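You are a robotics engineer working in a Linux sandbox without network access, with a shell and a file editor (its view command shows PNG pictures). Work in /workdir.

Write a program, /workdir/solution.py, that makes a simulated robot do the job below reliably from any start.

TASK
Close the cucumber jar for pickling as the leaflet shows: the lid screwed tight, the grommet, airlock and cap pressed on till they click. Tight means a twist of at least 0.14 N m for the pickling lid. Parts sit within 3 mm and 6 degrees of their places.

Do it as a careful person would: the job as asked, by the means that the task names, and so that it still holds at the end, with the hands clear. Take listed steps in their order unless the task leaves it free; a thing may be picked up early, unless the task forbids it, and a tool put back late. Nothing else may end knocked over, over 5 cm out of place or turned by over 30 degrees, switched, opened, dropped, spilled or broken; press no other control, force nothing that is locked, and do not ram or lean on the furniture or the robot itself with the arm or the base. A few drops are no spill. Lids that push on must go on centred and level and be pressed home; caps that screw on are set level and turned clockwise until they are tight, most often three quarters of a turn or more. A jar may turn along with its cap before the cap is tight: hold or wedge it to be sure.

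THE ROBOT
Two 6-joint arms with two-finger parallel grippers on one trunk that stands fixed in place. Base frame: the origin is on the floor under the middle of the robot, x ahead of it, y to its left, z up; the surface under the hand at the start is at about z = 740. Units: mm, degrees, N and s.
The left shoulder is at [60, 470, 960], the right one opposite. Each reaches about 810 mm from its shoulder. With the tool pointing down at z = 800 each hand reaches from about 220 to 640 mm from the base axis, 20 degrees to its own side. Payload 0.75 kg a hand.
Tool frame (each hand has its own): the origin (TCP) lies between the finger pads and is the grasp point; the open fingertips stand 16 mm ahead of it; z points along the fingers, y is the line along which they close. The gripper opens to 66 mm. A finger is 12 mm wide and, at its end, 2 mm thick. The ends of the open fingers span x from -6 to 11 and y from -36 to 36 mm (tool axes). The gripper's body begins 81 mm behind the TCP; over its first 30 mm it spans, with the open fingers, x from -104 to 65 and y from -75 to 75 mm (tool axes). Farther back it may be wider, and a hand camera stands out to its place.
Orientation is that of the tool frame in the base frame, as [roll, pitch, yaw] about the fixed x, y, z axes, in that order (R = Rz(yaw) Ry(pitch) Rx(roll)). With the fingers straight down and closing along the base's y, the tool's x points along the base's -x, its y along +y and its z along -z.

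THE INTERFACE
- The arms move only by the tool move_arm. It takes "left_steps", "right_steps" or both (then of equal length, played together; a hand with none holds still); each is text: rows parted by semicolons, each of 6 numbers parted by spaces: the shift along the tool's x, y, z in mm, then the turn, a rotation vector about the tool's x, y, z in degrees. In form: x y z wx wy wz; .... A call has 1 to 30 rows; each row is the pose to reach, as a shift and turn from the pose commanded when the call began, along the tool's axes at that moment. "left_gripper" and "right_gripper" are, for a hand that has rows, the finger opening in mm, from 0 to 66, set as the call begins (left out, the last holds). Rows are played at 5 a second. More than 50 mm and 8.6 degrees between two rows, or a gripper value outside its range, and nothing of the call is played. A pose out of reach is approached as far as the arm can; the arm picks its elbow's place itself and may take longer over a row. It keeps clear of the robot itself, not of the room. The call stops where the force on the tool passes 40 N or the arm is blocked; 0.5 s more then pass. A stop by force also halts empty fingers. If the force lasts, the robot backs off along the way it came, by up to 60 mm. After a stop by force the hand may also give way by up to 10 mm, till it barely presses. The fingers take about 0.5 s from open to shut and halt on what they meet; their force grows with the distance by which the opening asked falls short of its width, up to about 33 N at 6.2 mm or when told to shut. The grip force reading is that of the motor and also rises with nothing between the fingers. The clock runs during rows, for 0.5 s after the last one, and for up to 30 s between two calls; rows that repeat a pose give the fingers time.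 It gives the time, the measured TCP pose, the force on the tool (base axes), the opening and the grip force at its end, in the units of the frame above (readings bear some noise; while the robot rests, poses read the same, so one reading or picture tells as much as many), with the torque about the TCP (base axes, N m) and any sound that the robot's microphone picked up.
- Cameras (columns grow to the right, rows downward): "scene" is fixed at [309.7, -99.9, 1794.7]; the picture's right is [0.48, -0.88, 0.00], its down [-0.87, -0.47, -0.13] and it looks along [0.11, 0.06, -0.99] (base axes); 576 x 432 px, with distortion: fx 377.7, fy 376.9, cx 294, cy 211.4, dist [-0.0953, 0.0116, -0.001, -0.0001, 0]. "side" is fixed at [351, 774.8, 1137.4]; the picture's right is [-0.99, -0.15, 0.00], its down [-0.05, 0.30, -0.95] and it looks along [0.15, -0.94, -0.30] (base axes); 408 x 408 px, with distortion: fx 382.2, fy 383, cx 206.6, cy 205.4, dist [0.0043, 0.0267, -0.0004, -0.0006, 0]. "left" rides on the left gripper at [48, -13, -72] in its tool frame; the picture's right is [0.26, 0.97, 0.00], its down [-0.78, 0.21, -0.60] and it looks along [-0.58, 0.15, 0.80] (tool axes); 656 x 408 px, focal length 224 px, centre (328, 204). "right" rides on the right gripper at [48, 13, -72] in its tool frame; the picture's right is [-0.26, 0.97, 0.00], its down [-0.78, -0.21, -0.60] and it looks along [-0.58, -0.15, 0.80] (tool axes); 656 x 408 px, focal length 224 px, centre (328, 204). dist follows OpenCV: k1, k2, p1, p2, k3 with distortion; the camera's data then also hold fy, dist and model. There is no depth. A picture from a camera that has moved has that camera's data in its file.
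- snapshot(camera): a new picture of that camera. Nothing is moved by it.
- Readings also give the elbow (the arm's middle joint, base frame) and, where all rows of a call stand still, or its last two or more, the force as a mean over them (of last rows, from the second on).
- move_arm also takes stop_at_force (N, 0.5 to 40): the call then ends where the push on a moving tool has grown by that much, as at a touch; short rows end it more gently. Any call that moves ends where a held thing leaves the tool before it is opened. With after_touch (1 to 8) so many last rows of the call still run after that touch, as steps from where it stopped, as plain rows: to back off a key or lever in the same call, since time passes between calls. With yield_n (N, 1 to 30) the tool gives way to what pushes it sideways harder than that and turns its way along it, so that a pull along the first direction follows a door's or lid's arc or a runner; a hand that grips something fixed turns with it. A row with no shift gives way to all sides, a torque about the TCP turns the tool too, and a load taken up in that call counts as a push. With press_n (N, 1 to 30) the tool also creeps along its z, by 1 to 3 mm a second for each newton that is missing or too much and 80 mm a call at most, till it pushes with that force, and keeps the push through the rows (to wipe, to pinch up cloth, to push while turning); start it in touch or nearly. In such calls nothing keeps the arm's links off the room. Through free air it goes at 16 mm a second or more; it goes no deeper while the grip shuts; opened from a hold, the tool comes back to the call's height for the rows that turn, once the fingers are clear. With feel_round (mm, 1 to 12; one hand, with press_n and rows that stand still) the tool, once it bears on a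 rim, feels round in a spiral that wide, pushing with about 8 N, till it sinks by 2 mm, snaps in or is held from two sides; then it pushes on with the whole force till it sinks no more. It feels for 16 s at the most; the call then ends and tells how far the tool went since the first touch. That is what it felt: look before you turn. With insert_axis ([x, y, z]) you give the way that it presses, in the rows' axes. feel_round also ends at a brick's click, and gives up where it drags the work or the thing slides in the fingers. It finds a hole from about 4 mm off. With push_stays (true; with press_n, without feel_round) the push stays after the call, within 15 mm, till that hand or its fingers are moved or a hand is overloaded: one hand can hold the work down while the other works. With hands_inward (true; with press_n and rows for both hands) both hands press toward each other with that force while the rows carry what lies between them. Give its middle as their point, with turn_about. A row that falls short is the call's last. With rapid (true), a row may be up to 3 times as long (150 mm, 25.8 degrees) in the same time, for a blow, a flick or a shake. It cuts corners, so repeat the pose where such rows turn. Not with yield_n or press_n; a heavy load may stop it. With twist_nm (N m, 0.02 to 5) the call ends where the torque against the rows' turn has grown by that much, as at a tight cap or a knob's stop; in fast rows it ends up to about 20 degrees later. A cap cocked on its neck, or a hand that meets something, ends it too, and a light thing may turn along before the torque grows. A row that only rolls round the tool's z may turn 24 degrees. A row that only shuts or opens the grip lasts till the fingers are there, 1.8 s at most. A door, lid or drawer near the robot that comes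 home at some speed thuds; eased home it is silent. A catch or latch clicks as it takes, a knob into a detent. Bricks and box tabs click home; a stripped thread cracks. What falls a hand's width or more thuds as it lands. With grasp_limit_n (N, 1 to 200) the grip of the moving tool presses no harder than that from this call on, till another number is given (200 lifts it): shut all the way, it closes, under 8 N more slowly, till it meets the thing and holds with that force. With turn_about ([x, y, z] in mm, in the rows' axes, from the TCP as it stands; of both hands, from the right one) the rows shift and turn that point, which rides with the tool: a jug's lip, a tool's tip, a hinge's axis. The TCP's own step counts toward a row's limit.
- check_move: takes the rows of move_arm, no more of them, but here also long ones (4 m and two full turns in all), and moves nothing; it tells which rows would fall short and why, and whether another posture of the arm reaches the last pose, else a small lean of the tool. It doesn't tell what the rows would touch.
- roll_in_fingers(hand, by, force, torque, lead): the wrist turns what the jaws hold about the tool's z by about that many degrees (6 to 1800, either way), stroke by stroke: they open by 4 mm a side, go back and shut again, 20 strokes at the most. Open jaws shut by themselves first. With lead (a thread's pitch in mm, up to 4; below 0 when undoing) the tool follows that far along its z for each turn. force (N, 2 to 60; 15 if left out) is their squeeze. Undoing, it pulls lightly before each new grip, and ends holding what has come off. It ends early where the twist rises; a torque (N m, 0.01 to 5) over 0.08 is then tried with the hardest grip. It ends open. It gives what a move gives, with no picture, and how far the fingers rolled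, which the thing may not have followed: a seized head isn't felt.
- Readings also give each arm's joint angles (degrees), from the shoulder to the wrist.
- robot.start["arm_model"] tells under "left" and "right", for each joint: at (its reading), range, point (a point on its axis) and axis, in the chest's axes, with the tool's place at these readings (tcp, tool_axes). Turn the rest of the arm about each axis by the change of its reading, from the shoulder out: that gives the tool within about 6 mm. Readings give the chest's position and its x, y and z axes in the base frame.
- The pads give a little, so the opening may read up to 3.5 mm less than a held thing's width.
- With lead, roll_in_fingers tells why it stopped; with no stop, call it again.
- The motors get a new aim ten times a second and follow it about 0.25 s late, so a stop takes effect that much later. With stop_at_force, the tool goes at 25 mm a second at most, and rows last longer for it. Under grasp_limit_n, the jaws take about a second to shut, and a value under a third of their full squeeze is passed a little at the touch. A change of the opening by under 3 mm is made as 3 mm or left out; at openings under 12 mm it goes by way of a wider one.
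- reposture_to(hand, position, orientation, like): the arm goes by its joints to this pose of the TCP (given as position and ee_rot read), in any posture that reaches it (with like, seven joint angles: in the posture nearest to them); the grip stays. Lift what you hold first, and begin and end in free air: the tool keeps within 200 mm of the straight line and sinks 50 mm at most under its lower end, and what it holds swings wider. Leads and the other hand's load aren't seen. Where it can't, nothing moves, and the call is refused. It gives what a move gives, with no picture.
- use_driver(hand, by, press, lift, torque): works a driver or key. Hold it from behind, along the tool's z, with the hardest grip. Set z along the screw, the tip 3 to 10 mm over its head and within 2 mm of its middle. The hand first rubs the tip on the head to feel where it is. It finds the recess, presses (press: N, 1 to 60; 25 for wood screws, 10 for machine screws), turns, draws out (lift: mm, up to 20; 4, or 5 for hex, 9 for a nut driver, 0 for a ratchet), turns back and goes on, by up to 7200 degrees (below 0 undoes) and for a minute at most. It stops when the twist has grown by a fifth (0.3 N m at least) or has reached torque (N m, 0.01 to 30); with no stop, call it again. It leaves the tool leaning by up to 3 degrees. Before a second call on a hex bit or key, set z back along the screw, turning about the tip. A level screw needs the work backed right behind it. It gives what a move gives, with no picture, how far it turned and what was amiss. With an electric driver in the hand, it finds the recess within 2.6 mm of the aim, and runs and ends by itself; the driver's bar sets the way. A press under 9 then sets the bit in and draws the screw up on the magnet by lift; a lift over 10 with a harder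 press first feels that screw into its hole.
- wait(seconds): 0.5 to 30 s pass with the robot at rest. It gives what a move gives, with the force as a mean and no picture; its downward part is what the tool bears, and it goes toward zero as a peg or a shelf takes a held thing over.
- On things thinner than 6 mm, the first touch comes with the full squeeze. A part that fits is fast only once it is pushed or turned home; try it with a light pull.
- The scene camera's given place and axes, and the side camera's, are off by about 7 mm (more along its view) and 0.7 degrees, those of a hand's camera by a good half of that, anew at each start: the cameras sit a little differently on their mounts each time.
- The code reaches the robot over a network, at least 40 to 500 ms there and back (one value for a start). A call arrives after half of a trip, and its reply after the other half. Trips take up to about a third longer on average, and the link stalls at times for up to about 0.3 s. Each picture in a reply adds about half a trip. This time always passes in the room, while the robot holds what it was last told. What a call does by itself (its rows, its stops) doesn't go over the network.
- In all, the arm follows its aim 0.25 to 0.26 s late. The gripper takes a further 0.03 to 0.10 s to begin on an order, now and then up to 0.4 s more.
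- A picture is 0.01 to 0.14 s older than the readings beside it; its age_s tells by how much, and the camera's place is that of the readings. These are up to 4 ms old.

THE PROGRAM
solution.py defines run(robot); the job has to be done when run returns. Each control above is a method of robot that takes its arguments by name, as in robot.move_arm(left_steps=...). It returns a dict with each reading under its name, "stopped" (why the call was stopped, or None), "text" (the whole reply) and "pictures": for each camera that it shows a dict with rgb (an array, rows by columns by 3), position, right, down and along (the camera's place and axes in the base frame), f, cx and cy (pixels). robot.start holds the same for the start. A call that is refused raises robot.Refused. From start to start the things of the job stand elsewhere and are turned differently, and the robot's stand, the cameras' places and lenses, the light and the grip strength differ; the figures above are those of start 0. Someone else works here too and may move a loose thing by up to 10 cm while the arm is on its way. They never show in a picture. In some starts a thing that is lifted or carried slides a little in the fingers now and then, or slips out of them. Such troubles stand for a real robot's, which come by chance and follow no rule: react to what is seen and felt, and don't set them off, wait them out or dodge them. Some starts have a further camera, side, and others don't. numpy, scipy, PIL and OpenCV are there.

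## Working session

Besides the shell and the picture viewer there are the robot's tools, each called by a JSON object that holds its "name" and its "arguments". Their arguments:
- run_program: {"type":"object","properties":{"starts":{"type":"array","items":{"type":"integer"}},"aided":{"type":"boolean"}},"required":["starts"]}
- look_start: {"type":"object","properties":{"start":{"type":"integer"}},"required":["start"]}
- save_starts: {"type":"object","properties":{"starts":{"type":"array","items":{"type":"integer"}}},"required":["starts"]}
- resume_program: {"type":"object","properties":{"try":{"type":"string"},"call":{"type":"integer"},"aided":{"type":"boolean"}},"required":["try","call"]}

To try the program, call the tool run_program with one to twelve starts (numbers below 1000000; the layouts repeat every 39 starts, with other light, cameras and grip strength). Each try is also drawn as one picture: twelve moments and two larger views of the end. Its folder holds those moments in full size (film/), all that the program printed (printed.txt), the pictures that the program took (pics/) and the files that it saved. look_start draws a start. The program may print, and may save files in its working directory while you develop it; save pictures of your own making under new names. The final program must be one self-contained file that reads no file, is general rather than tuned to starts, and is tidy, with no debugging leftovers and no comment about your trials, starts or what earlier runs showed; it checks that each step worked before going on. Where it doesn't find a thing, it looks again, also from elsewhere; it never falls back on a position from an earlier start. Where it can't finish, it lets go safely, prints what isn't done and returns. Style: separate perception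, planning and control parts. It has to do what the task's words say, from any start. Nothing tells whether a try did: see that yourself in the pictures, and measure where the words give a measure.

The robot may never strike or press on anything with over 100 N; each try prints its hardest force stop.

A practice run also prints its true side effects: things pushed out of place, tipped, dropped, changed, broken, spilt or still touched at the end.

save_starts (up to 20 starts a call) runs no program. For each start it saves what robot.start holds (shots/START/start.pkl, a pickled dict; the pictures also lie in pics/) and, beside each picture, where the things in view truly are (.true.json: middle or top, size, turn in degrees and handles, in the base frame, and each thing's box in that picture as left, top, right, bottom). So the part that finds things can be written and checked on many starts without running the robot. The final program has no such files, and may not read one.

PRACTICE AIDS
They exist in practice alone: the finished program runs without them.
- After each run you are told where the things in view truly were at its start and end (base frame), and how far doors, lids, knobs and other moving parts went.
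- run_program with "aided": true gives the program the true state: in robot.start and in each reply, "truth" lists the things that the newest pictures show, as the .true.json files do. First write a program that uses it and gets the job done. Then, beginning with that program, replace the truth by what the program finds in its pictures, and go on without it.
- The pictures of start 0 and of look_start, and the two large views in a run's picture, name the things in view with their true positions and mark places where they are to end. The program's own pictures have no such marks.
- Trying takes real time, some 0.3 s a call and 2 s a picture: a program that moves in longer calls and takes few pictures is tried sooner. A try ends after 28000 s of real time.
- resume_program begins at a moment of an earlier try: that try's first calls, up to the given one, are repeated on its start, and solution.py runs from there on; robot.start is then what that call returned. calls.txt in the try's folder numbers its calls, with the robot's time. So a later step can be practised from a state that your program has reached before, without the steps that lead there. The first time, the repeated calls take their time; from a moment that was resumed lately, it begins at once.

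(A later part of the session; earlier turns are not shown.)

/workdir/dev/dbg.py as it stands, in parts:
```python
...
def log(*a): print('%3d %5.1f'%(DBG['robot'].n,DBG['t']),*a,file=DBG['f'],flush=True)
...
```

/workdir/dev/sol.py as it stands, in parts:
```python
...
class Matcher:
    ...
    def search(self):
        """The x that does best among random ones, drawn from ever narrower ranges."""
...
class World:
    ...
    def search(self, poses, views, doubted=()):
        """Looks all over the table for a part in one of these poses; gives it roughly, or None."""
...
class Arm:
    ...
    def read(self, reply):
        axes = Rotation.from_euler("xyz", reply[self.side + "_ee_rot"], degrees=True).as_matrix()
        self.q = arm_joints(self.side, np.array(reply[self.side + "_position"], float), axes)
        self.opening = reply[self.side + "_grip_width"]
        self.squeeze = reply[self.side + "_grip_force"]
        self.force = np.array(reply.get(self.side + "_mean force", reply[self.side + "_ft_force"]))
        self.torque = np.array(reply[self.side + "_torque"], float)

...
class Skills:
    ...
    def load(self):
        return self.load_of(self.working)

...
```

View /tmp/m.png

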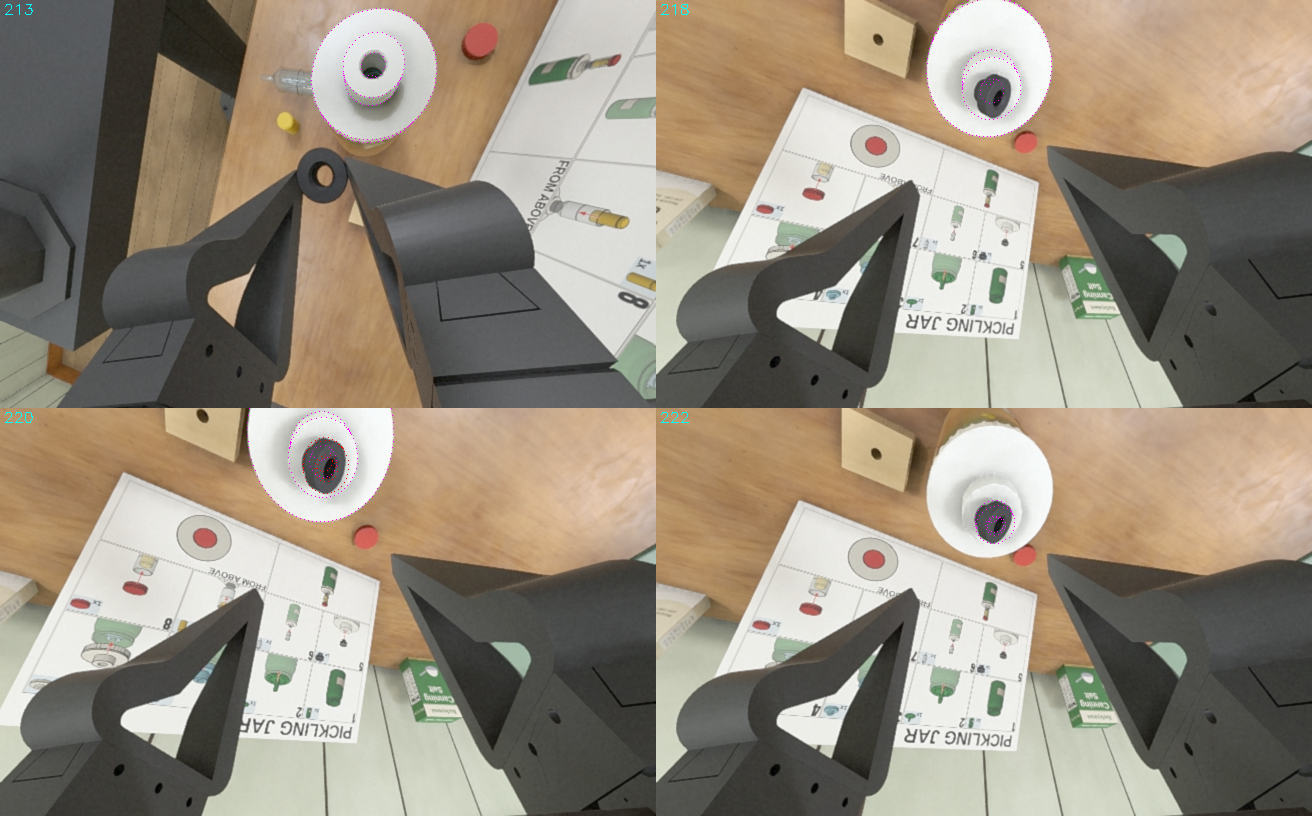

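```bash
cd /workdir && sed -n 150,266p dev/src/20_perception.py; sed -n 318,410p dev/src/20_perception.py
```

```text
    return np.median(tones[woody], axis=0)


def outline(thing, eye, spacing):
    """Points and tangents of the edges that show from the eye, and which of them are contours."""
    shape = thing.shape
    local = (eye - thing.foot) @ frame_along(thing.axis)
    distance, facing = np.hypot(local[0], local[1]), np.arctan2(local[1], local[0])
    corners = np.array(shape.profile, float)
    runs = np.roll(corners, -1, axis=0) - corners
    normals = unit(runs[:, ::-1] * [1, -1])
    rows = []

    def circle(radius):
        return np.linspace(0, 2 * np.pi, int(np.clip(2 * np.pi * radius / spacing, 16, 90)), False)

    for i, (radius, height) in enumerate(corners):
        if radius > 0 and not shape.clear:
            angle = circle(radius)
            first, second = (n[0] * (distance * np.cos(angle) - radius) + n[1] * (local[2] - height)
                             > 0 for n in (normals[i - 1], normals[i]))
            shows = first | second if runs[i] @ normals[i - 1] < 0 else first & second
            contour = (first ^ second)[shows]
            rows += [(radius, height, a, 0, 0, c) for a, c in zip(angle[shows], contour)]
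        if normals[i, 0] > 0.3:
            taper = normals[i, 1] / normals[i, 0]
            cosine = (radius - taper * (local[2] - height)) / max(distance, 1e-6)
            count = int(min(np.linalg.norm(runs[i]) / spacing, 30)) if abs(cosine) < 1 else 0
            flank = [corners[i] + runs[i] * (k + 0.5) / count for k in range(count)]
            rows += [(*point, sign * np.arccos(cosine), *runs[i], 1)
                     for point in flank for sign in (-1, 1)]
    for radius, height in shape.rings:
        rows += [(radius, height, a, 0, 0, 1) for a in circle(radius)]
    radius, height, angle, outward, upward, contour = np.array(rows, float).T
    angle = angle + facing
    points = thing.points(radius, height, angle)
    onward = thing.points(radius + 1e-3 * outward, height + 1e-3 * upward,
                          angle + 1e-3 * ((outward == 0) & (upward == 0)))
    shows = np.ones(len(points), bool) if shape.clear else ~hides(thing, points, eye)
    return points[shows], unit(onward - points)[shows], contour[shows] > 0


def hides(thing, points, eye):
    """Whether the thing itself lies between each of its points and the eye."""
    shape = thing.shape
    section = np.zeros((int(shape.height * 4) + 9, int(shape.radius * 4) + 9), np.float32)
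    cv2.fillPoly(section, [np.round(np.array(shape.profile) * 4 + [0, 4]).astype(np.int32)], 1)
    steps = np.arange(1, np.hypot(shape.height, 2 * shape.radius), 1.2)[:, None]
    rays = (points - thing.foot)[:, None] + unit(eye - points)[:, None] * steps
    height = rays @ thing.axis
    radius = np.sqrt(np.maximum(np.sum(rays**2, axis=-1) - height**2, 0))
    inside = sample(cv2.erode(section, np.ones((3, 3))), np.stack([radius, height + 1], -1) * 4)
    return inside.max(axis=1) > 0.5


def skin(thing):
    """Points spread evenly just inside the part's surface."""
    corners = np.array(thing.shape.profile, float)
    area = np.linalg.norm(np.diff(corners, axis=0), axis=1) * (corners[1:, 0] + corners[:-1, 0])
    share = np.r_[0, np.cumsum(area + 1e-6)] / area.sum()
    where = (np.arange(40) + 0.5) / 40
    radius, height = (np.interp(where, share, column) for column in corners.T)
    return thing.points(0.85 * radius, height, 2.4 * np.arange(40))


def surround(thing):
    """A level ring of points a little outside the part."""
    hull = thing.hull().reshape(-1, 3) - thing.middle
    angle = np.linspace(0, 2 * np.pi, 20, endpoint=False)
    ways = np.column_stack([np.cos(angle), np.sin(angle), 0 * angle])
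    support = hull[np.argmax(hull @ ways.T, axis=0)] * [1, 1, 0]
    return thing.middle + support + ways * (7 + 0.3 * np.ptp(hull[:, 2]))


def table_scores(view, thing, shifts):
    """How well the part, shifted over the table, fits the colours of a view; NaN where unseen."""
    def mean(points, *colours):
        pixels = view.project(points + shifts[:, None])
        free = sample(view.free, pixels)
        total = np.where(free.mean(axis=1) > 0.6, free.sum(axis=1), np.nan)
        return [np.sum(free * sample(view.likeness(c), pixels), axis=1) / total for c in colours]

    inside, = mean(skin(thing), thing.shape.colour)
    alike, wood = mean(surround(thing), thing.shape.colour, WOOD_COLOUR)
    return inside * np.minimum(wood / 0.45, 1) - alike


def search_table(views, poses, taken=(), doubted=()):
    """Shifts these poses of a part from the origin all over the table, judging them by colour.

    Gives the best pose and its mean score in the views. It leaves out where the things in taken
    are, and any place near two of the doubted points.
    """
    start, shape = poses[0], poses[0].shape
    votes, voters = np.zeros((2, len(TABLE_GRID)))
    for view in views:
        pixels = view.project(start.middle + TABLE_GRID)[:, None]
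        width = int(shape.radius / view.pixel_size(np.array([400, 0, TABLE_Z]))) // 2 * 2 + 3
        patches = cv2.blur(view.likeness(shape.colour), (min(width, 31),) * 2)
        near_wood = cv2.blur(view.likeness(WOOD_COLOUR), (min(4 * width, 99),) * 2) > 0.15
        votes += sample(patches * near_wood * view.free, pixels)[:, 0]
        voters += sample(view.free, pixels)[:, 0]
    hopeful = votes > 0.25 * voters + 0.03 * len(views)
    hopeful &= sum(level_length(TABLE_GRID - point) < 50 for point in doubted) < 2
    for other in taken:
        hopeful &= level_length(TABLE_GRID - other.middle) > other.shape.radius
    shifts = TABLE_GRID[hopeful]
    best = (None, 0.0)
    for thing in poses if len(shifts) else ():
        scores = np.array([table_scores(view, thing, shifts) for view in views])
        scores = np.nansum(scores, axis=0) / (np.isfinite(scores).sum(axis=0) + 0.1 * len(views))
        if scores.max() > best[1]:
            best = (thing.moved(shifts[np.argmax(scores)]), scores.max())
    return best


@dataclass(frozen=True)

    def merits(self, thing, moves, reach):
        """For each move, how much the picture changes across the contour, within reach pixels."""
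        view = self.view
        points, tangents, contour = outline(thing, view.place, max(3 * self.pixel, 2))
        points, tangents = points[contour], tangents[contour]
        across = reach * view.normals(points, tangents)
        pixels = view.project(displaced(points, thing.middle, moves))

        def change(image):
            return sample(image, pixels + across) - sample(image, pixels - across)

        merit = np.minimum(np.linalg.norm(change(view.image), axis=-1) / (10 + 8 * reach), 1)
        if not thing.shape.clear:
            merit += np.abs(change(self.colour))
        body = view.project(displaced(skin(thing), thing.middle, moves))
        return (self.mean_in_sight(merit, pixels)
                + min(reach / 3, 1) * self.mean_in_sight(sample(self.colour, body), body))

    def search(self):
        """The x that does best among random ones, drawn from ever narrower ranges."""
        x, random = np.zeros(len(self.spread)), np.random.default_rng(0)
        doubt = np.linalg.norm(self.spread[:, :3], axis=1).max() / self.pixel
        breadth, lengths = 1.5, np.linspace(0, 1, 300)[:, None]**0.5
        for reach in [r for r in (12, 6, 3, 1.5) if r < 0.7 * doubt] + [0.8, 0.8]:
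            steps = random.normal(size=(300, len(x))) * lengths * breadth
            merit = self.merits(self.posed(x), steps @ self.spread, reach)
            merit -= 0.005 * np.sum((x + steps)**2, axis=1)
            x = x + steps[np.argsort(merit)[-3:]].mean(axis=0)
            breadth = min(0.6 * breadth, 2 * reach / doubt)
        return x

    def refine(self, x):
        """The fit that comes of drawing the outline from x to the edges nearest to it."""
        view, shape = self.view, self.guess.shape
        for reach in (1, 1) if shape.clear else (2.5, 1.5, 1.5):
            thing = self.posed(x)
            points, tangents, contour = outline(thing, view.place, 2.5 * self.pixel)
            sight = sample(self.free, view.project(points)[None])[0] > 0.9
            found, normals, strength = view.edges(points, tangents, reach)
            weight = sight * strength * np.where(contour, 1, 0.5)
            weight *= 3 / np.sqrt(max(weight.sum() / 25, 1))
            scale = weight.max() + 1e-6

            def errors(move):
                miss = view.project(displaced(points, thing.middle, move)) - found
                return (weight * np.sum(miss * normals, axis=1))[:, None]

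            step, _ = gauss_newton(lambda change: errors(change @ self.spread), 0 * x, -x,
                                   np.eye(len(x)), 0.3 * reach * scale)
            x = x + step
        _, information = gauss_newton(errors, step @ self.spread, 0, np.eye(6), 0.5 * scale, 1)
        thing = self.posed(x)
        return Fit(thing, *self.support(thing), self.tint(thing), self.hollow(thing), x @ x,
                   information[:3, :3])

    def tint(self, thing):
        """The share in the part's colour of its body, or of its top if a clear wall pales it."""
        points = skin(thing)
        pixels = self.view.project(points[np.argsort(-points[:, 2])])[None]
        seen, alike = sample(self.free, pixels)[0], sample(self.colour, pixels)[0]
        return max(seen[:n] @ alike[:n] / max(seen[:n].sum(), 3) for n in (8, len(points)))

    def hollow(self, thing):
        """From -1 to 1, whether the bore is darker than its rim; 0 where that cannot be seen."""
        view, bore = self.view, thing.shape.bore
        if not bore or unit(thing.foot - view.place) @ thing.axis < 0.3:
            return 0.0
        radii = bore + np.array([[-2.5], [-1.5], [1.0], [1.5]])
        pixels = view.project(thing.points(radii, 0, np.linspace(0, 2 * np.pi, 24, False)))
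        light = np.log(sample(view.image, pixels).max(axis=2) + 12)
        shade = light[2:].max(axis=0) - light[:2].min(axis=0)
        shade = shade[sample(self.free, pixels).min(axis=0) > 0.9]
        return np.clip(np.median(shade) / 0.17 - 1, -1, 1) if len(shade) > 7 else 0.0

    def support(self, thing):
        """The share of the contour in sight that lies on an edge, and how much is in sight."""
        points, tangents, contour = outline(thing, self.view.place, 2.5 * self.pixel)
        points, tangents = points[contour], tangents[contour]
        pixels, slack = self.view.project(points), max(0.9, thing.shape.haze / self.pixel)
        sight = sample(self.free, pixels[None])[0] > 0.9
        found, _, strength = self.view.edges(points, tangents, slack + 0.6)
        close = np.linalg.norm(found - pixels, axis=1) < slack
        borne_out = np.sum(sight * close * np.minimum(2 * strength, 1))
        return borne_out / max(sight.sum(), 8), sight.mean(), sight.sum()


def fit_outline(view, guess, spread, cover=()):
    """The better of two fits: the one nearest to the guess, and the one that a search finds."""
    matcher = Matcher(view, guess, spread, cover)
    return max(map(matcher.refine, (np.zeros(len(spread)), matcher.search())), key=Fit.merit)
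```

```bash
cd /workdir && sed -n '/^class Grip/,$p' dev/src/30_planning.py | head -420
```

```text
class Grip:
    """Where a part is taken: the radius and middle height of that zone, and how hard."""
    radius: float
    height: float
    floor: float = 0.0         # the fingertips stay above this height of the part
    force: float = 0.0
    margin: float = 0.0        # gap between each open finger and the part

    @property
    def opening(self):
        return 2 * (self.radius + self.margin)


# The usual grip of each part comes first; further ones are for tight places.
GRIPS = {PRESS: [Grip(6.7, 28, 17, 25, 6)],
         WEIGHT: [Grip(14.7, 26, 16, 30, 4)],
         LID: [Grip(20.5, 28, 20, 60, 7)],
         GROMMET: [Grip(12.9, 12.5, 6, 3, 6)],
         AIRLOCK: [Grip(16.5, 70, 50, 30, 8), Grip(16.5, 70, 50, 30, 3.5),
                   Grip(16.5, 82, 62, 30, 3.5), Grip(16.5, 52, 36, 30, 3.5)],
         FLOAT: [Grip(11.5, 35, 30, 10, 4)],
         CAP: [Grip(20.0, 8, 3, 10, 6)]}
UNDER_CAP = Grip(16.5, 52, 38, 30, 10)
# Where the fingertips bear on the parts that are pressed home.
TOUCHES = {GROMMET: Grip(7.5, GROMMET.height), AIRLOCK: Grip(14.5, AIRLOCK.height),
           CAP: Grip(3.0, CAP.height)}
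FINGERTIP_X, FINGERTIP_Z = 2.5, 18.0
WIDE_OPEN, SHUT = 66.0, 3.0
HOVER = 55.0
CLEARANCE = 6.0
RELAY_COST = 4.0
TILTS = np.r_[np.arange(0.0, 49, 6), np.arange(54.0, 127, 9), np.arange(132.0, 181, 6)]
TILTS = np.r_[-TILTS[-2:0:-1], TILTS]
DOWNWARD_TILTS = TILTS[np.abs(TILTS) < 50]
# Looks, by their angle from the vertical.
STEEP, HIGH, ASLANT, OBLIQUE = (0, 3), (0, 35), (25, 35), (40, 55)
HEADING_STEP = 5.0
HEADINGS = np.arange(0.0, 360, HEADING_STEP)

# Balls (x, y, z, radius) that cover a finger, y outward from its pad, and the rest of the hand.
FINGER_BALLS = np.array([[0, 1.5, 16, 2], [6, 1.5, 16, 2], [-3, 3.5, 4, 4], [8, 3.5, 4, 4],
                         [-6, 6.5, -9, 6.5], [8, 6.5, -9, 6.5], [-8, 12, -25, 11],
                         [10, 12, -25, 11], [0, 18, -45, 22], [0, 22, -68, 24]])
HAND_BALLS = np.array([[0, -53, -99, 29], [0, -18, -100, 27], [0, 18, -100, 27],
                       [0, 53, -99, 29], [0, 0, -130, 36], [0, 0, -158, 46], [0, 0, -197, 38],
                       [54, 0, -82, 28], [40, 0, -115, 25], [-48, 0, -128, 30],
                       [-76, 0, -130, 34], [-88, -12, -121, 25], [-88, 12, -121, 25]])
# Balls round the forearm's two links: how far behind the wrist, how far to the side, radius.
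FORELINK_BALLS = np.array([[25, 0, 33], [52, 0, 32], [85, 0, 32], [60, 20, 29], [80, 20, 29],
                           [98, 20, 29]])
HINDLINK_BALLS = np.array([[120, 0, 33], [150, -12, 29], [150, 12, 29], [180, -18, 29],
                           [180, 18, 29], [215, -26, 29], [215, 26, 29]])
STAND_FRONT, STAND_TOP, ARM_BASE_RADIUS, ARM_BASE_TOP = 178.0, 838.0, 75.0, 1010.0
FIELD_MARGIN = 80


@cache
def nearness_field(shape):
    """FIELD_MARGIN less the distance from the part, over radius and height in half mm."""
    size = 2 * int(shape.height + 2 * FIELD_MARGIN), 2 * int(shape.radius + FIELD_MARGIN)
    outside = np.ones(size, np.uint8)
    corners = 2 * (np.array(shape.profile) + [0, FIELD_MARGIN])
    cv2.fillPoly(outside, [np.round(corners).astype(np.int32)], 0)
    return np.maximum(FIELD_MARGIN - cv2.distanceTransform(outside, cv2.DIST_L2, 5) / 2, 0)


def distance_to(thing, points):
    offset = points - thing.foot
    height = offset @ thing.axis
    radius = np.sqrt(np.maximum(np.sum(offset**2, axis=-1) - height**2, 0))
    cells = 2 * np.stack([radius, height + FIELD_MARGIN], axis=-1)
    return FIELD_MARGIN - sample(nearness_field(thing.shape), cells)


def distance_to_fixtures(points):
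    """The distance from the robot's own stand, from the table's far corners and from its back."""
    x, y, z = np.moveaxis(points, -1, 0)
    return np.minimum.reduce([
        np.hypot(np.maximum(x - STAND_FRONT, 0), np.maximum(z - STAND_TOP, 0)),
        np.maximum(np.hypot(x - 60, np.abs(y) - 470) - ARM_BASE_RADIUS, z - ARM_BASE_TOP),
        np.maximum.reduce([740 - x, 380 - np.abs(y), z - 960]), 860 - x])


def tilted_axis(tilt):
    """A part's axis in the tool frame when the fingers lean by tilt against it."""
    return -about(1, tilt)[:, 2]


def held_pose(shape, grip, tilt):
    """The part in the tool frame when it is gripped with this tilt."""
    axis = tilted_axis(tilt)
    room = grip.height - grip.floor - 5 * abs(axis[0])
    depth = np.clip(room / -axis[2], 2.5, 10) if abs(tilt) < 50 else min(grip.radius, 9)
    height = grip.height
    if abs(tilt) > 130:
        depth, height = 4.0, min(height, shape.height - 7.5)
    return Thing(shape, np.array([FINGERTIP_X, 0, FINGERTIP_Z - depth]) - height * axis, axis)


def pressed_pose(shape, tilt):
    """The part in the tool frame when the fingertips touch its top with this tilt."""
    axis = tilted_axis(tilt)
    tips = FINGER_EDGES[1:3] * [1, 0, 1]
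    shares = np.exp(-tips @ axis)
    return Thing(shape, shares @ tips / shares.sum() - shape.height * axis, axis)


@dataclass(frozen=True)
class Stance:
    """A way to have a part at the fingers: arm, grip, the part in the tool frame, heading."""
    side: str
    grip: Grip
    held: Thing
    heading: float = 0.0
    cost: float = np.inf

    @property
    def pinch(self):
        """The point of the tool that lies on the part's axis, between the fingers."""
        return self.held.at(self.grip.height)

    def tool(self, thing):
        axes = thing.frame @ about(2, self.heading) @ frame_along(self.held.axis).T
        return thing.foot - axes @ self.held.foot, axes

    def charged(self, cost):
        return replace(self, cost=self.cost + cost)


def costs_of(stances):
    return np.array([stance.cost for stance in stances])


def awkwardness(q):
    """A cost of postures that grows near the limits, the stretched arm and the straight wrist."""
    spare = np.minimum.reduce([np.min(q - JOINT_MIN, axis=-1), np.min(JOINT_MAX - q, axis=-1),
                               q[..., 2] - 17, q[..., 4] - 7])
    cost = ((q[..., 3] / 70)**2 + (q[..., 5] / 110)**2 + (np.maximum(50 - q[..., 2], 0) / 20)**2
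            + (np.maximum(35 - q[..., 4], 0) / 18)**2 + 3 * np.maximum(7 - spare, 0))
    return np.where(spare > 0.5, cost, np.inf)


def tightness(gap):
    """A cost of narrow gaps; the balls that stand for the arm are a little larger than it."""
    cost = 4 / np.maximum(gap - 4, 1) + 5 * np.maximum(CLEARANCE - gap, 0)
    return np.where(gap > -2, cost, np.inf)


class Planner:
    """Finds stances, ways to bring a part to the jar, routes and places to look from."""

    def __init__(self, world):
        self.world, self.rig = world, world.rig
        self.shunned = []          # arms and their joint angles at which a step has failed

    def clearance(self, side, q, opening, load=None, close=(), things=None):
        """The least gap between arm, hand or load and the room at each set of joint angles.

        The fingers may come nearer to the table and to the shapes in close than to the rest.
        """
        elbow, wrist, tcp, axes = self.rig.chain(side, q)
        fingers = both_fingers(FINGER_BALLS[:, :3], opening).reshape(-1, 3)
        carried = load.hull(10).reshape(-1, 3) if load else np.zeros((0, 3))
        local = np.vstack([fingers, HAND_BALLS[:, :3], carried])
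        back = unit(elbow - wrist)
        points = [tcp[:, None] + local @ np.swapaxes(axes, 1, 2)]
        for balls, pointer in ((FORELINK_BALLS, SIDES[side] * axes[..., 2]), (HINDLINK_BALLS, UP)):
            ways = np.stack([back, unit(np.cross(pointer, back))], axis=1)
            points.append(wrist[:, None] + balls[:, :2] @ ways)
        points = np.concatenate(points, axis=1)
        radii = np.r_[FINGER_BALLS[:, 3], FINGER_BALLS[:, 3], HAND_BALLS[:, 3],
                      np.zeros(len(carried)), FORELINK_BALLS[:, 2], HINDLINK_BALLS[:, 2]]
        grace = 5.5 * (np.arange(len(radii)) < len(fingers))
        gaps = [points[..., 2] - TABLE_Z + grace, distance_to_fixtures(points)]
        gaps += [obstacle.distance(points) for obstacle in self.world.obstacles]
        for thing in self.world.others() if things is None else things:
            gaps.append(distance_to(thing, points) + grace * (thing.shape in close))
        return np.min(np.minimum.reduce(gaps) - radii, axis=1)

    def joints(self, stance, thing, rise=0.0):
        tcp, axes = stance.tool(thing)
        return self.rig.joints(stance.side, tcp + np.multiply.outer(rise, UP), axes)

    def heading_costs(self, stance, thing, rise):
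        """For each heading, the cost of coming straight down on the thing from rise above it."""
        stance = replace(stance, heading=HEADINGS)
        levels = [self.joints(stance, thing, share * rise) for share in (0, 0.25, 0.6, 1)]
        costs = np.max([awkwardness(q) for q in levels], axis=0)
        costs[np.any(np.abs(levels[0] - levels[-1]) > 40, axis=1)] = np.inf
        usable = np.isfinite(costs)
        if usable.any():
            things = self.world.others(thing.shape) + [thing]
            close = [thing.shape] + (self.world.stack if thing.foot[2] > TABLE_Z + 100 else [])
            gaps = self.clearance(stance.side, np.vstack([q[usable] for q in levels]),
                                  stance.grip.opening, None, close, things)
            costs[usable] += tightness(gaps.reshape(len(levels), -1).min(axis=0))
            for side, q in self.shunned:
                apart = np.abs(levels[0][usable] - q).max(axis=1)
                costs[usable] += 2.5 * (side == stance.side) * np.exp(-(apart / 20)**2)
        return costs

    def headed(self, stance, thing, rise=HOVER):
        """The stance with its best heading on the thing; its cost is infinite if it has none."""
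        costs = self.heading_costs(stance, thing, rise)
        return replace(stance, heading=HEADINGS[np.argmin(costs)], cost=costs.min())

    def stances(self, thing, rise=HOVER, unusual=False):
        """The best stance on the thing for each arm, tilt and grip; unusual ones if asked."""
        lean, grips = angle_between(thing.axis, UP), GRIPS[thing.shape]
        stances = []
        for side, grip, tilt in product(self.world.hands, grips if unusual else grips[:1], TILTS):
            stance = Stance(side, grip, held_pose(thing.shape, grip, tilt))
            slant = abs(abs(tilt) - lean)
            if slant <= (95 if unusual or thing.shape is AIRLOCK else 50):
                stance = self.headed(stance, thing, rise)
            stances.append(stance.charged((slant / 30)**2 + (grip is not grips[0])))
        return stances

    def stances_under_cap(self, airlock, rise):
        """Stances on the airlock that lean far enough for the shut fingers to miss its cap."""
        return [self.headed(Stance(side, UNDER_CAP, held_pose(AIRLOCK, UNDER_CAP, tilt)),
                            airlock, rise).charged((tilt / 60)**2)
                for side, tilt in product(self.world.hands, TILTS) if 35 < abs(tilt) < 95]

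    def pressing(self, thing, side):
        """The stance to press on a part's top with the fingertips, of this arm if it suits."""
        stances = [self.headed(Stance(arm, TOUCHES[thing.shape], pressed_pose(thing.shape, tilt)),
                               thing, 40).charged((tilt / 12)**2 + 3 * (arm != side))
                   for arm, tilt in product(self.world.hands, DOWNWARD_TILTS)]
        if not np.isfinite(costs_of(stances).min()):
            raise Trouble(f"neither arm can press on the {thing.shape.name}")
        return stances[np.argmin(costs_of(stances))]

    def stroke(self, lid, side):
        """The stance to begin a clockwise stroke on the lid with, and the angle that it allows.

        A stretched arm sags and drags the jar, so the elbow stays well bent if that can be done.
        """
        options = self.strokes(lid, side, 44) or self.strokes(lid, side, 0)
        if not options:
            raise Trouble("neither arm can turn the lid")
        return min(options, key=lambda option: option[0].cost)

    def strokes(self, lid, side, least_bend):
        """All stances and angles of strokes during which the elbow keeps this bend."""
        grip, options = GRIPS[LID][0], []
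        for arm, tilt in product(self.world.hands, DOWNWARD_TILTS):
            stance = Stance(arm, grip, held_pose(LID, grip, tilt), HEADINGS)
            costs, q = self.heading_costs(stance, lid, 25), self.joints(stance, lid)
            usable = (costs < 9) & (q[:, 2] > least_bend)
            smooth = np.abs(q - np.roll(q, 1, axis=0)).max(axis=1) < 2.5 * HEADING_STEP
            smooth &= np.roll(usable, 1)
            for start in np.flatnonzero(usable):
                steps = np.argmin(np.r_[smooth[start - np.arange(int(160 / HEADING_STEP))], False])
                span = steps * HEADING_STEP
                if span >= 30:
                    mean = costs[start - np.arange(steps + 1)].mean()
                    cost = 300 / span + (tilt / 20)**2 + 0.5 * mean + (arm != side)
                    options.append((replace(stance, heading=HEADINGS[start], cost=cost), span))
        return options

    def free_spots(self, shape, count):
        """Places on the table, spread out and clear of everything, to set a part down at."""
        grid = level_grid(np.arange(330.0, 580, 20), np.arange(-300.0, 301, 20), TABLE_Z)
        grid = grid.reshape(-1, 3)
        gaps = [obstacle.distance(grid) - 10 for obstacle in self.world.obstacles]
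        gaps += [level_length(grid - thing.middle)
                 - (70 if thing.shape in (JAR, AIRLOCK) else thing.shape.radius + 10)
                 for thing in self.world.others(shape)]
        room = np.min(gaps, axis=0) - max(shape.radius, shape.height / 2)
        merit = np.minimum(room, 40) - 0.15 * level_length(grid - [330, 0, 0])
        merit[room < 8] = -np.inf
        spots = []
        while len(spots) < count and np.isfinite(merit.max()):
            spots.append(grid[np.argmax(merit)])
            merit[level_length(grid - spots[-1]) < 55] = -np.inf
        return spots

    def rests(self, shape, lying=False):
        """Poses in which a part can be left on the table to be taken again in another way."""
        leans = {shape.leans[0]} | {90} & set(shape.leans if lying else ())
        spots = self.free_spots(shape, 4 if 90 in leans else 8)
        return [rest for spot in spots for rest in table_poses(shape, sorted(leans), spot, 6)]

    def cheapest_way(self, thing, goal, rise, unusual):
        """The cost of bringing a part to its goal, the first stance, and where that leg ends."""
        picks = self.stances(thing, HOVER, unusual)
        finish = costs_of(self.stances(goal, rise, unusual))
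        direct = costs_of(picks) + finish
        if direct.min() < RELAY_COST + 2 * finish.min():
            return direct.min(), picks[np.argmin(direct)], goal
        rests = self.rests(thing.shape, lying=thing.axis[2] < 0.5)
        table = np.array([finish] + [costs_of(self.stances(at, HOVER, unusual)) for at in rests])
        onward = np.r_[0.0, np.full(len(rests), np.inf)]
        for _ in range(2):
            best = np.min(table + onward[:, None], axis=0)
            onward[1:] = RELAY_COST + np.min(table[1:] + best, axis=1)
        total = costs_of(picks) + table + onward[:, None]
        rest, pick = np.unravel_index(np.argmin(total), total.shape)
        return total.min(), picks[pick], ([goal] + rests)[rest]

    def first_leg(self, thing, goal, rise):
        """The stance to take a part with and where to bring it: the goal, or a rest on the way."""
        cost, stance, end = self.cheapest_way(thing, goal, rise, unusual=False)
        if cost > 25:
            cost, stance, end = self.cheapest_way(thing, goal, rise, unusual=True)
        if not np.isfinite(cost):
            raise Trouble(f"no grasp brings the {thing.shape.name} to the jar")
        return stance, end

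    def route(self, side, start, end, opening, load=None):
        """Joint angles to pass through on a clear way from start to end, or None."""
        def raised(q):
            vias = [q + [0, -lift, fold, 0, (lift - fold) * np.cos(np.radians(q[3])), 0]
                    for lift in (9, 20, 34) for fold in (0, lift, 2 * lift)]
            for via in vias:
                via[4] = np.clip(via[4], 15, 118)
            return [q] + [via for via in vias if np.isfinite(awkwardness(via))]

        if not np.isfinite(end).all():
            raise Trouble("a pose is out of reach")
        ends = self.clearance(side, np.array([start, end]), opening, load)
        paths = [np.array([start, a, b, end]) for a, b in product(raised(start), raised(end))]
        paths.sort(key=lambda path: np.abs(np.diff(path, axis=0)).max(axis=1).sum())
        best, best_spare = None, -12.0
        for path in paths:
            q = np.vstack([np.linspace(a, b, int(np.abs(b - a).max() / 2) + 2)
                           for a, b in zip(path, path[1:])])
            tcp = self.rig.tool(side, q)[0]
            wanted = [gap - 2 + 0.15 * np.linalg.norm(tcp - tcp[i], axis=1)
                      for gap, i in zip(ends, (0, -1))]
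            gaps = self.clearance(side, q, opening, load)
            spare = np.min(gaps - np.minimum(np.minimum(*wanted), 24))
            if spare >= 0:
                return list(path[1:])
            if spare > best_spare and gaps.min() > min(ends.min() - 1, 3):
                best, best_spare = list(path[1:]), spare
        return best

    def over(self, side, point, load):
        """The cost and the joint angles of having a hand at a point in free air, looking down."""
        heading, tilt = np.array(list(product(HEADINGS, np.arange(-12.0, 61, 12)))).T
        q = self.rig.joints(side, point, hand_axes(heading, tilt))
        costs = awkwardness(q) + (tilt / 30)**2
        usable = np.isfinite(costs)
        if usable.any():
            costs[usable] += tightness(self.clearance(side, q[usable], WIDE_OPEN, load) - 8)
        return costs.min(), q[np.argmin(costs)]

    def outlook(self, view, q, target, opening, load=None, slants=HIGH):
        """Joint angles near q from which a hand's camera sees the target within these slants.

        The view is any of that camera; it tells the lens and what the fingers and load hide.
        """
        side, view = view.camera, copy(view)
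        view.q, view.opening = q, opening
        tcp, axes = self.rig.tool(side, q)
        free = self.rig.aim(view).free_of([load.carried(tcp, axes)] if load else [])
        free = cv2.erode(free, np.ones((9, 9)), borderValue=0)
        shape = target.shape
        marks = target.points(shape.radius, shape.height * np.array([[0.75], [1]]),
                              np.arange(0, 6.2, 0.4)).reshape(-1, 3)
        across = np.arange(-150.0, 151, 20 if slants == STEEP else 25)
        places = tcp + np.array(list(product(across, across, (0.0, 30.0, 70.0))))
        options, costs = [], []
        for swing, nod in product((0, -25, 25), (0, 13, 26, -13)):
            turned = about(2, swing) @ axes @ about(1, nod)
            seen = sample(free, view.project(tcp + (marks - places[:, None]) @ turned @ axes.T))
            rays = places + turned @ self.rig.mount(side)[0] - target.at(shape.height)
            slant = angle_between(rays, UP)
            options.append(self.rig.joints(side, places, turned))
            costs.append(np.linalg.norm(places - tcp, axis=1) / 250 + abs(swing) / 120
                         + abs(nod) / 80 + 3 * np.maximum(0.85 - seen.mean(axis=1), 0)
                         + np.abs(slant - np.clip(slant, *slants)) / 30)
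        options, costs = np.vstack(options), np.concatenate(costs)
        costs += 0.05 * awkwardness(options) + (np.abs(options - q).max(axis=1) > 50)
        best = [i for i in np.argsort(costs)[:600] if np.isfinite(costs[i])]
        gaps = self.clearance(side, np.vstack([q, options[best]]), opening, load)
        clear = options[best][gaps[1:] > min(gaps[0] - 1, 18)]
        return clear[0] if len(clear) else q
```

```bash
cd /workdir && cat > dev/t_slips.py <<'EOF'
"""Natural slips in aided logs: where they happened and how the part came to rest."""
import glob,pickle,re,numpy as np
NAME={'press':'pickle press','weight':'pickling weight','lid':'pickling lid','grommet':'grommet','airlock':'airlock','float':'airlock float','cap':'airlock cap'}
for f in sorted(glob.glob('/workdir/runs/0[2-9]*/log.txt')):
    run=f.split('/')[-2]
    if int(run[:3]) in (25,28) or int(run[:3])<21: continue
    L=open(f).read().splitlines(); ev=[]
    for i,l in enumerate(L):
        m=re.search(r'TROUBLE the (\w+) has slipped',l)
        if m:
            j=[x for x in L[max(0,i-8):i] if 'left the tool' in x and ' mv ' in x]
            ev.append((int((j[0] if j else l).split()[0]),m[1],re.search(r'row (\d+)',j[0])[1] if j and 'row' in j[0] else '-'))
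    if not ev: continue
    try: h=open(f[:-7]+'rec.pkl','rb')
    except Exception: continue
    R=[]
    while True:
        try: nm,kw,r=pickle.load(h)
        except Exception: break
        r.pop('pictures',None); R.append((nm,kw,r))
    for n,s,row in ev:
        if n>=len(R): continue
        side='left' if 'left_steps' in R[n][1] else 'right'; p=np.array(R[n][2].get(side+'_position',[0,0,0])); T={}
        for k in range(min(n+14,len(R))):
            for t in R[k][2].get('truth') or []:
                if k>=n or t['name']=='cucumber jar': T[t['name']]=t
        j=np.array(T['cucumber jar']['centre']) if 'cucumber jar' in T else p*0; t=T.get(NAME[s])
        print(run,s,'row',row,'from jar %.0f z %.0f'%(np.hypot(*(p-j)[:2]),p[2]),'rest',t and ('%.0f off, z %.0f tilt %s'%(np.hypot(*(t['centre']-j)[:2]),t['centre'][2],t['tilt'])))
EOF
python3 dev/t_slips.py; cat dev/x211.py; cat dev/drop.py
```

```text
021_start15 grommet row 4 from jar 131 z 823 rest 217 off, z 752 tilt 90
026_start19 weight row 1 from jar 240 z 838 rest 245 off, z 757 tilt 0
026_start22 weight row 4 from jar 190 z 834 rest 185 off, z 757 tilt 0
027_start15 airlock row 4 from jar 344 z 816 rest 354 off, z 757 tilt 90
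027_start21 lid row 4 from jar 117 z 831 rest 130 off, z 758 tilt 0
027_start22 grommet row 9 from jar 27 z 1044 rest 92 off, z 748 tilt 180
030_start40 airlock row 1 from jar 221 z 807 rest 220 off, z 757 tilt 91
030_start42 lid row 4 from jar 252 z 835 rest 249 off, z 758 tilt 0
036_start47 grommet row 8 from jar 126 z 1016 rest 297 off, z 750 tilt 56
036_start49 weight row 6 from jar 137 z 951 rest 179 off, z 757 tilt 0
037_start58 weight row 4 from jar 389 z 828 rest 387 off, z 757 tilt 0
037_start59 grommet row 4 from jar 7 z 978 rest 0 off, z 929 tilt 0
038_start61 grommet row 6 from jar 73 z 959 rest 138 off, z 750 tilt 56
038_start64 grommet row 8 from jar 62 z 1064 rest 85 off, z 752 tilt 89
039_start47 airlock row 4 from jar 192 z 808 rest 215 off, z 757 tilt 91
039_start61 weight row 4 from jar 541 z 830 rest 547 off, z 757 tilt 0
040_start74 weight row 11 from jar 186 z 834 rest 200 off, z 757 tilt 0
040_start74 airlock row 4 from jar 196 z 935 rest 116 off, z 757 tilt 91
040_start77 airlock row 4 from jar 139 z 820 rest 144 off, z 757 tilt 91
048_start89 grommet row 2 from jar 6 z 957 rest 214 off, z 10 tilt 56
048_start91 lid row 4 from jar 312 z 827 rest 312 off, z 758 tilt 0
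052_start110 airlock row 4 from jar 335 z 901 rest 355 off, z 757 tilt 91
052_start111 weight row 4 from jar 370 z 826 rest 363 off, z 757 tilt 0
052_start113 grommet row 4 from jar 156 z 817 rest 123 off, z 750 tilt 56
077_start269 weight row 1 from jar 231 z 829 rest 213 off, z 757 tilt 0
077_start269 airlock row 4 from jar 196 z 820 rest 198 off, z 757 tilt 91
077_start271 grommet row 4 from jar 7 z 965 rest 2 off, z 934 tilt 43
def run(robot):
    import glob,json
    from PIL import Image
    def view_of(f):
        j=json.load(open(f[:-4]+'.json')); j['rgb']=np.array(Image.open(f).convert('RGB')); cam=f[:-4].split('_')[-1]; v=View(cam,j)
        if cam in SIDES:
            p,a=hand_camera(cam); axes=v.given_axes@a.T; v.q=arm_joints(cam,v.given_place-axes@p,axes); v.opening=65.9
        return v
    r=begin(robot); job=Job(r); w=job.world
    fs=[f for f in sorted(glob.glob('/workdir/runs/054_start211/pics/*.png')) if '/000_' not in f]
    views=[view_of(f) for f in fs[:11]]; w.calibrate(views); job.views={v.camera:v for v in views}; DBG['on']=1
    for s in (JAR,AIRLOCK,GROMMET): w.put(w.search(table_poses(s,s.leans[:1]),views))
    w.obstacles=list(filter(None,(find_leaflet(job.views['scene'],w.others()),find_block(views,w.others()))))
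    for s in (PRESS,WEIGHT,LID,GROMMET):
        w.put(Thing(s,w.things[JAR].foot*LEVEL+(TABLE_Z+SEATS[s].home)*UP)); w.stack.append(s)
    job.working='right'; job.body.clicks=1
    try:
        job.recover(AIRLOCK)
        for s in (AIRLOCK,FLOAT,CAP): job.place(s); print(s.name,'done')
        job.withdraw()
    except Exception: log('CRASH',_tb.format_exc()); raise
# practice only: lets each part fall once on its way, as a slip would
DROP=dict(done=set(),job=None,rnd=np.random.default_rng(),at={})
_wrap(Job,'place',None,lambda j,s:DROP.update(job=j))
_send=Body.send
def _dsend(b,commands,opening=None,**k):
    j=DROP['job']
    if j and j.hold and j.hold.side in commands and j.load.shape not in DROP['done'] and _sys._getframe(1).f_code.co_name=='travel':
        side,shape=j.hold.side,j.load.shape; rows=commands[side]; a=b.arms[side]
        left=DROP['at'].setdefault(shape,DROP['rnd'].uniform(30,330))
        P=arm_chain(side,np.vstack([a.command,rows]))[2]; s=np.cumsum(np.linalg.norm(np.diff(P,axis=0),axis=1))
        near=level_length(P[1:]-j.world.things[JAR].foot)<60
        hit=np.flatnonzero((s>left)|near)
        if len(hit):
            i=max(hit[0],1); DROP['done'].add(shape); log('DROP',shape.name,P[i].round())
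            _send(b,{side:rows[:i]}); _send(b,{side:[rows[min(i,len(rows)-1)]]*2},min(a.opening+10,66)); _send(b,{side:[a.command]*4},0,grasp_limit_n=30)
            return 'the held thing left the tool (practice)'
        DROP['at'][shape]=left-s[-1]
    return _send(b,commands,opening,**k)
Body.send=_dsend
```

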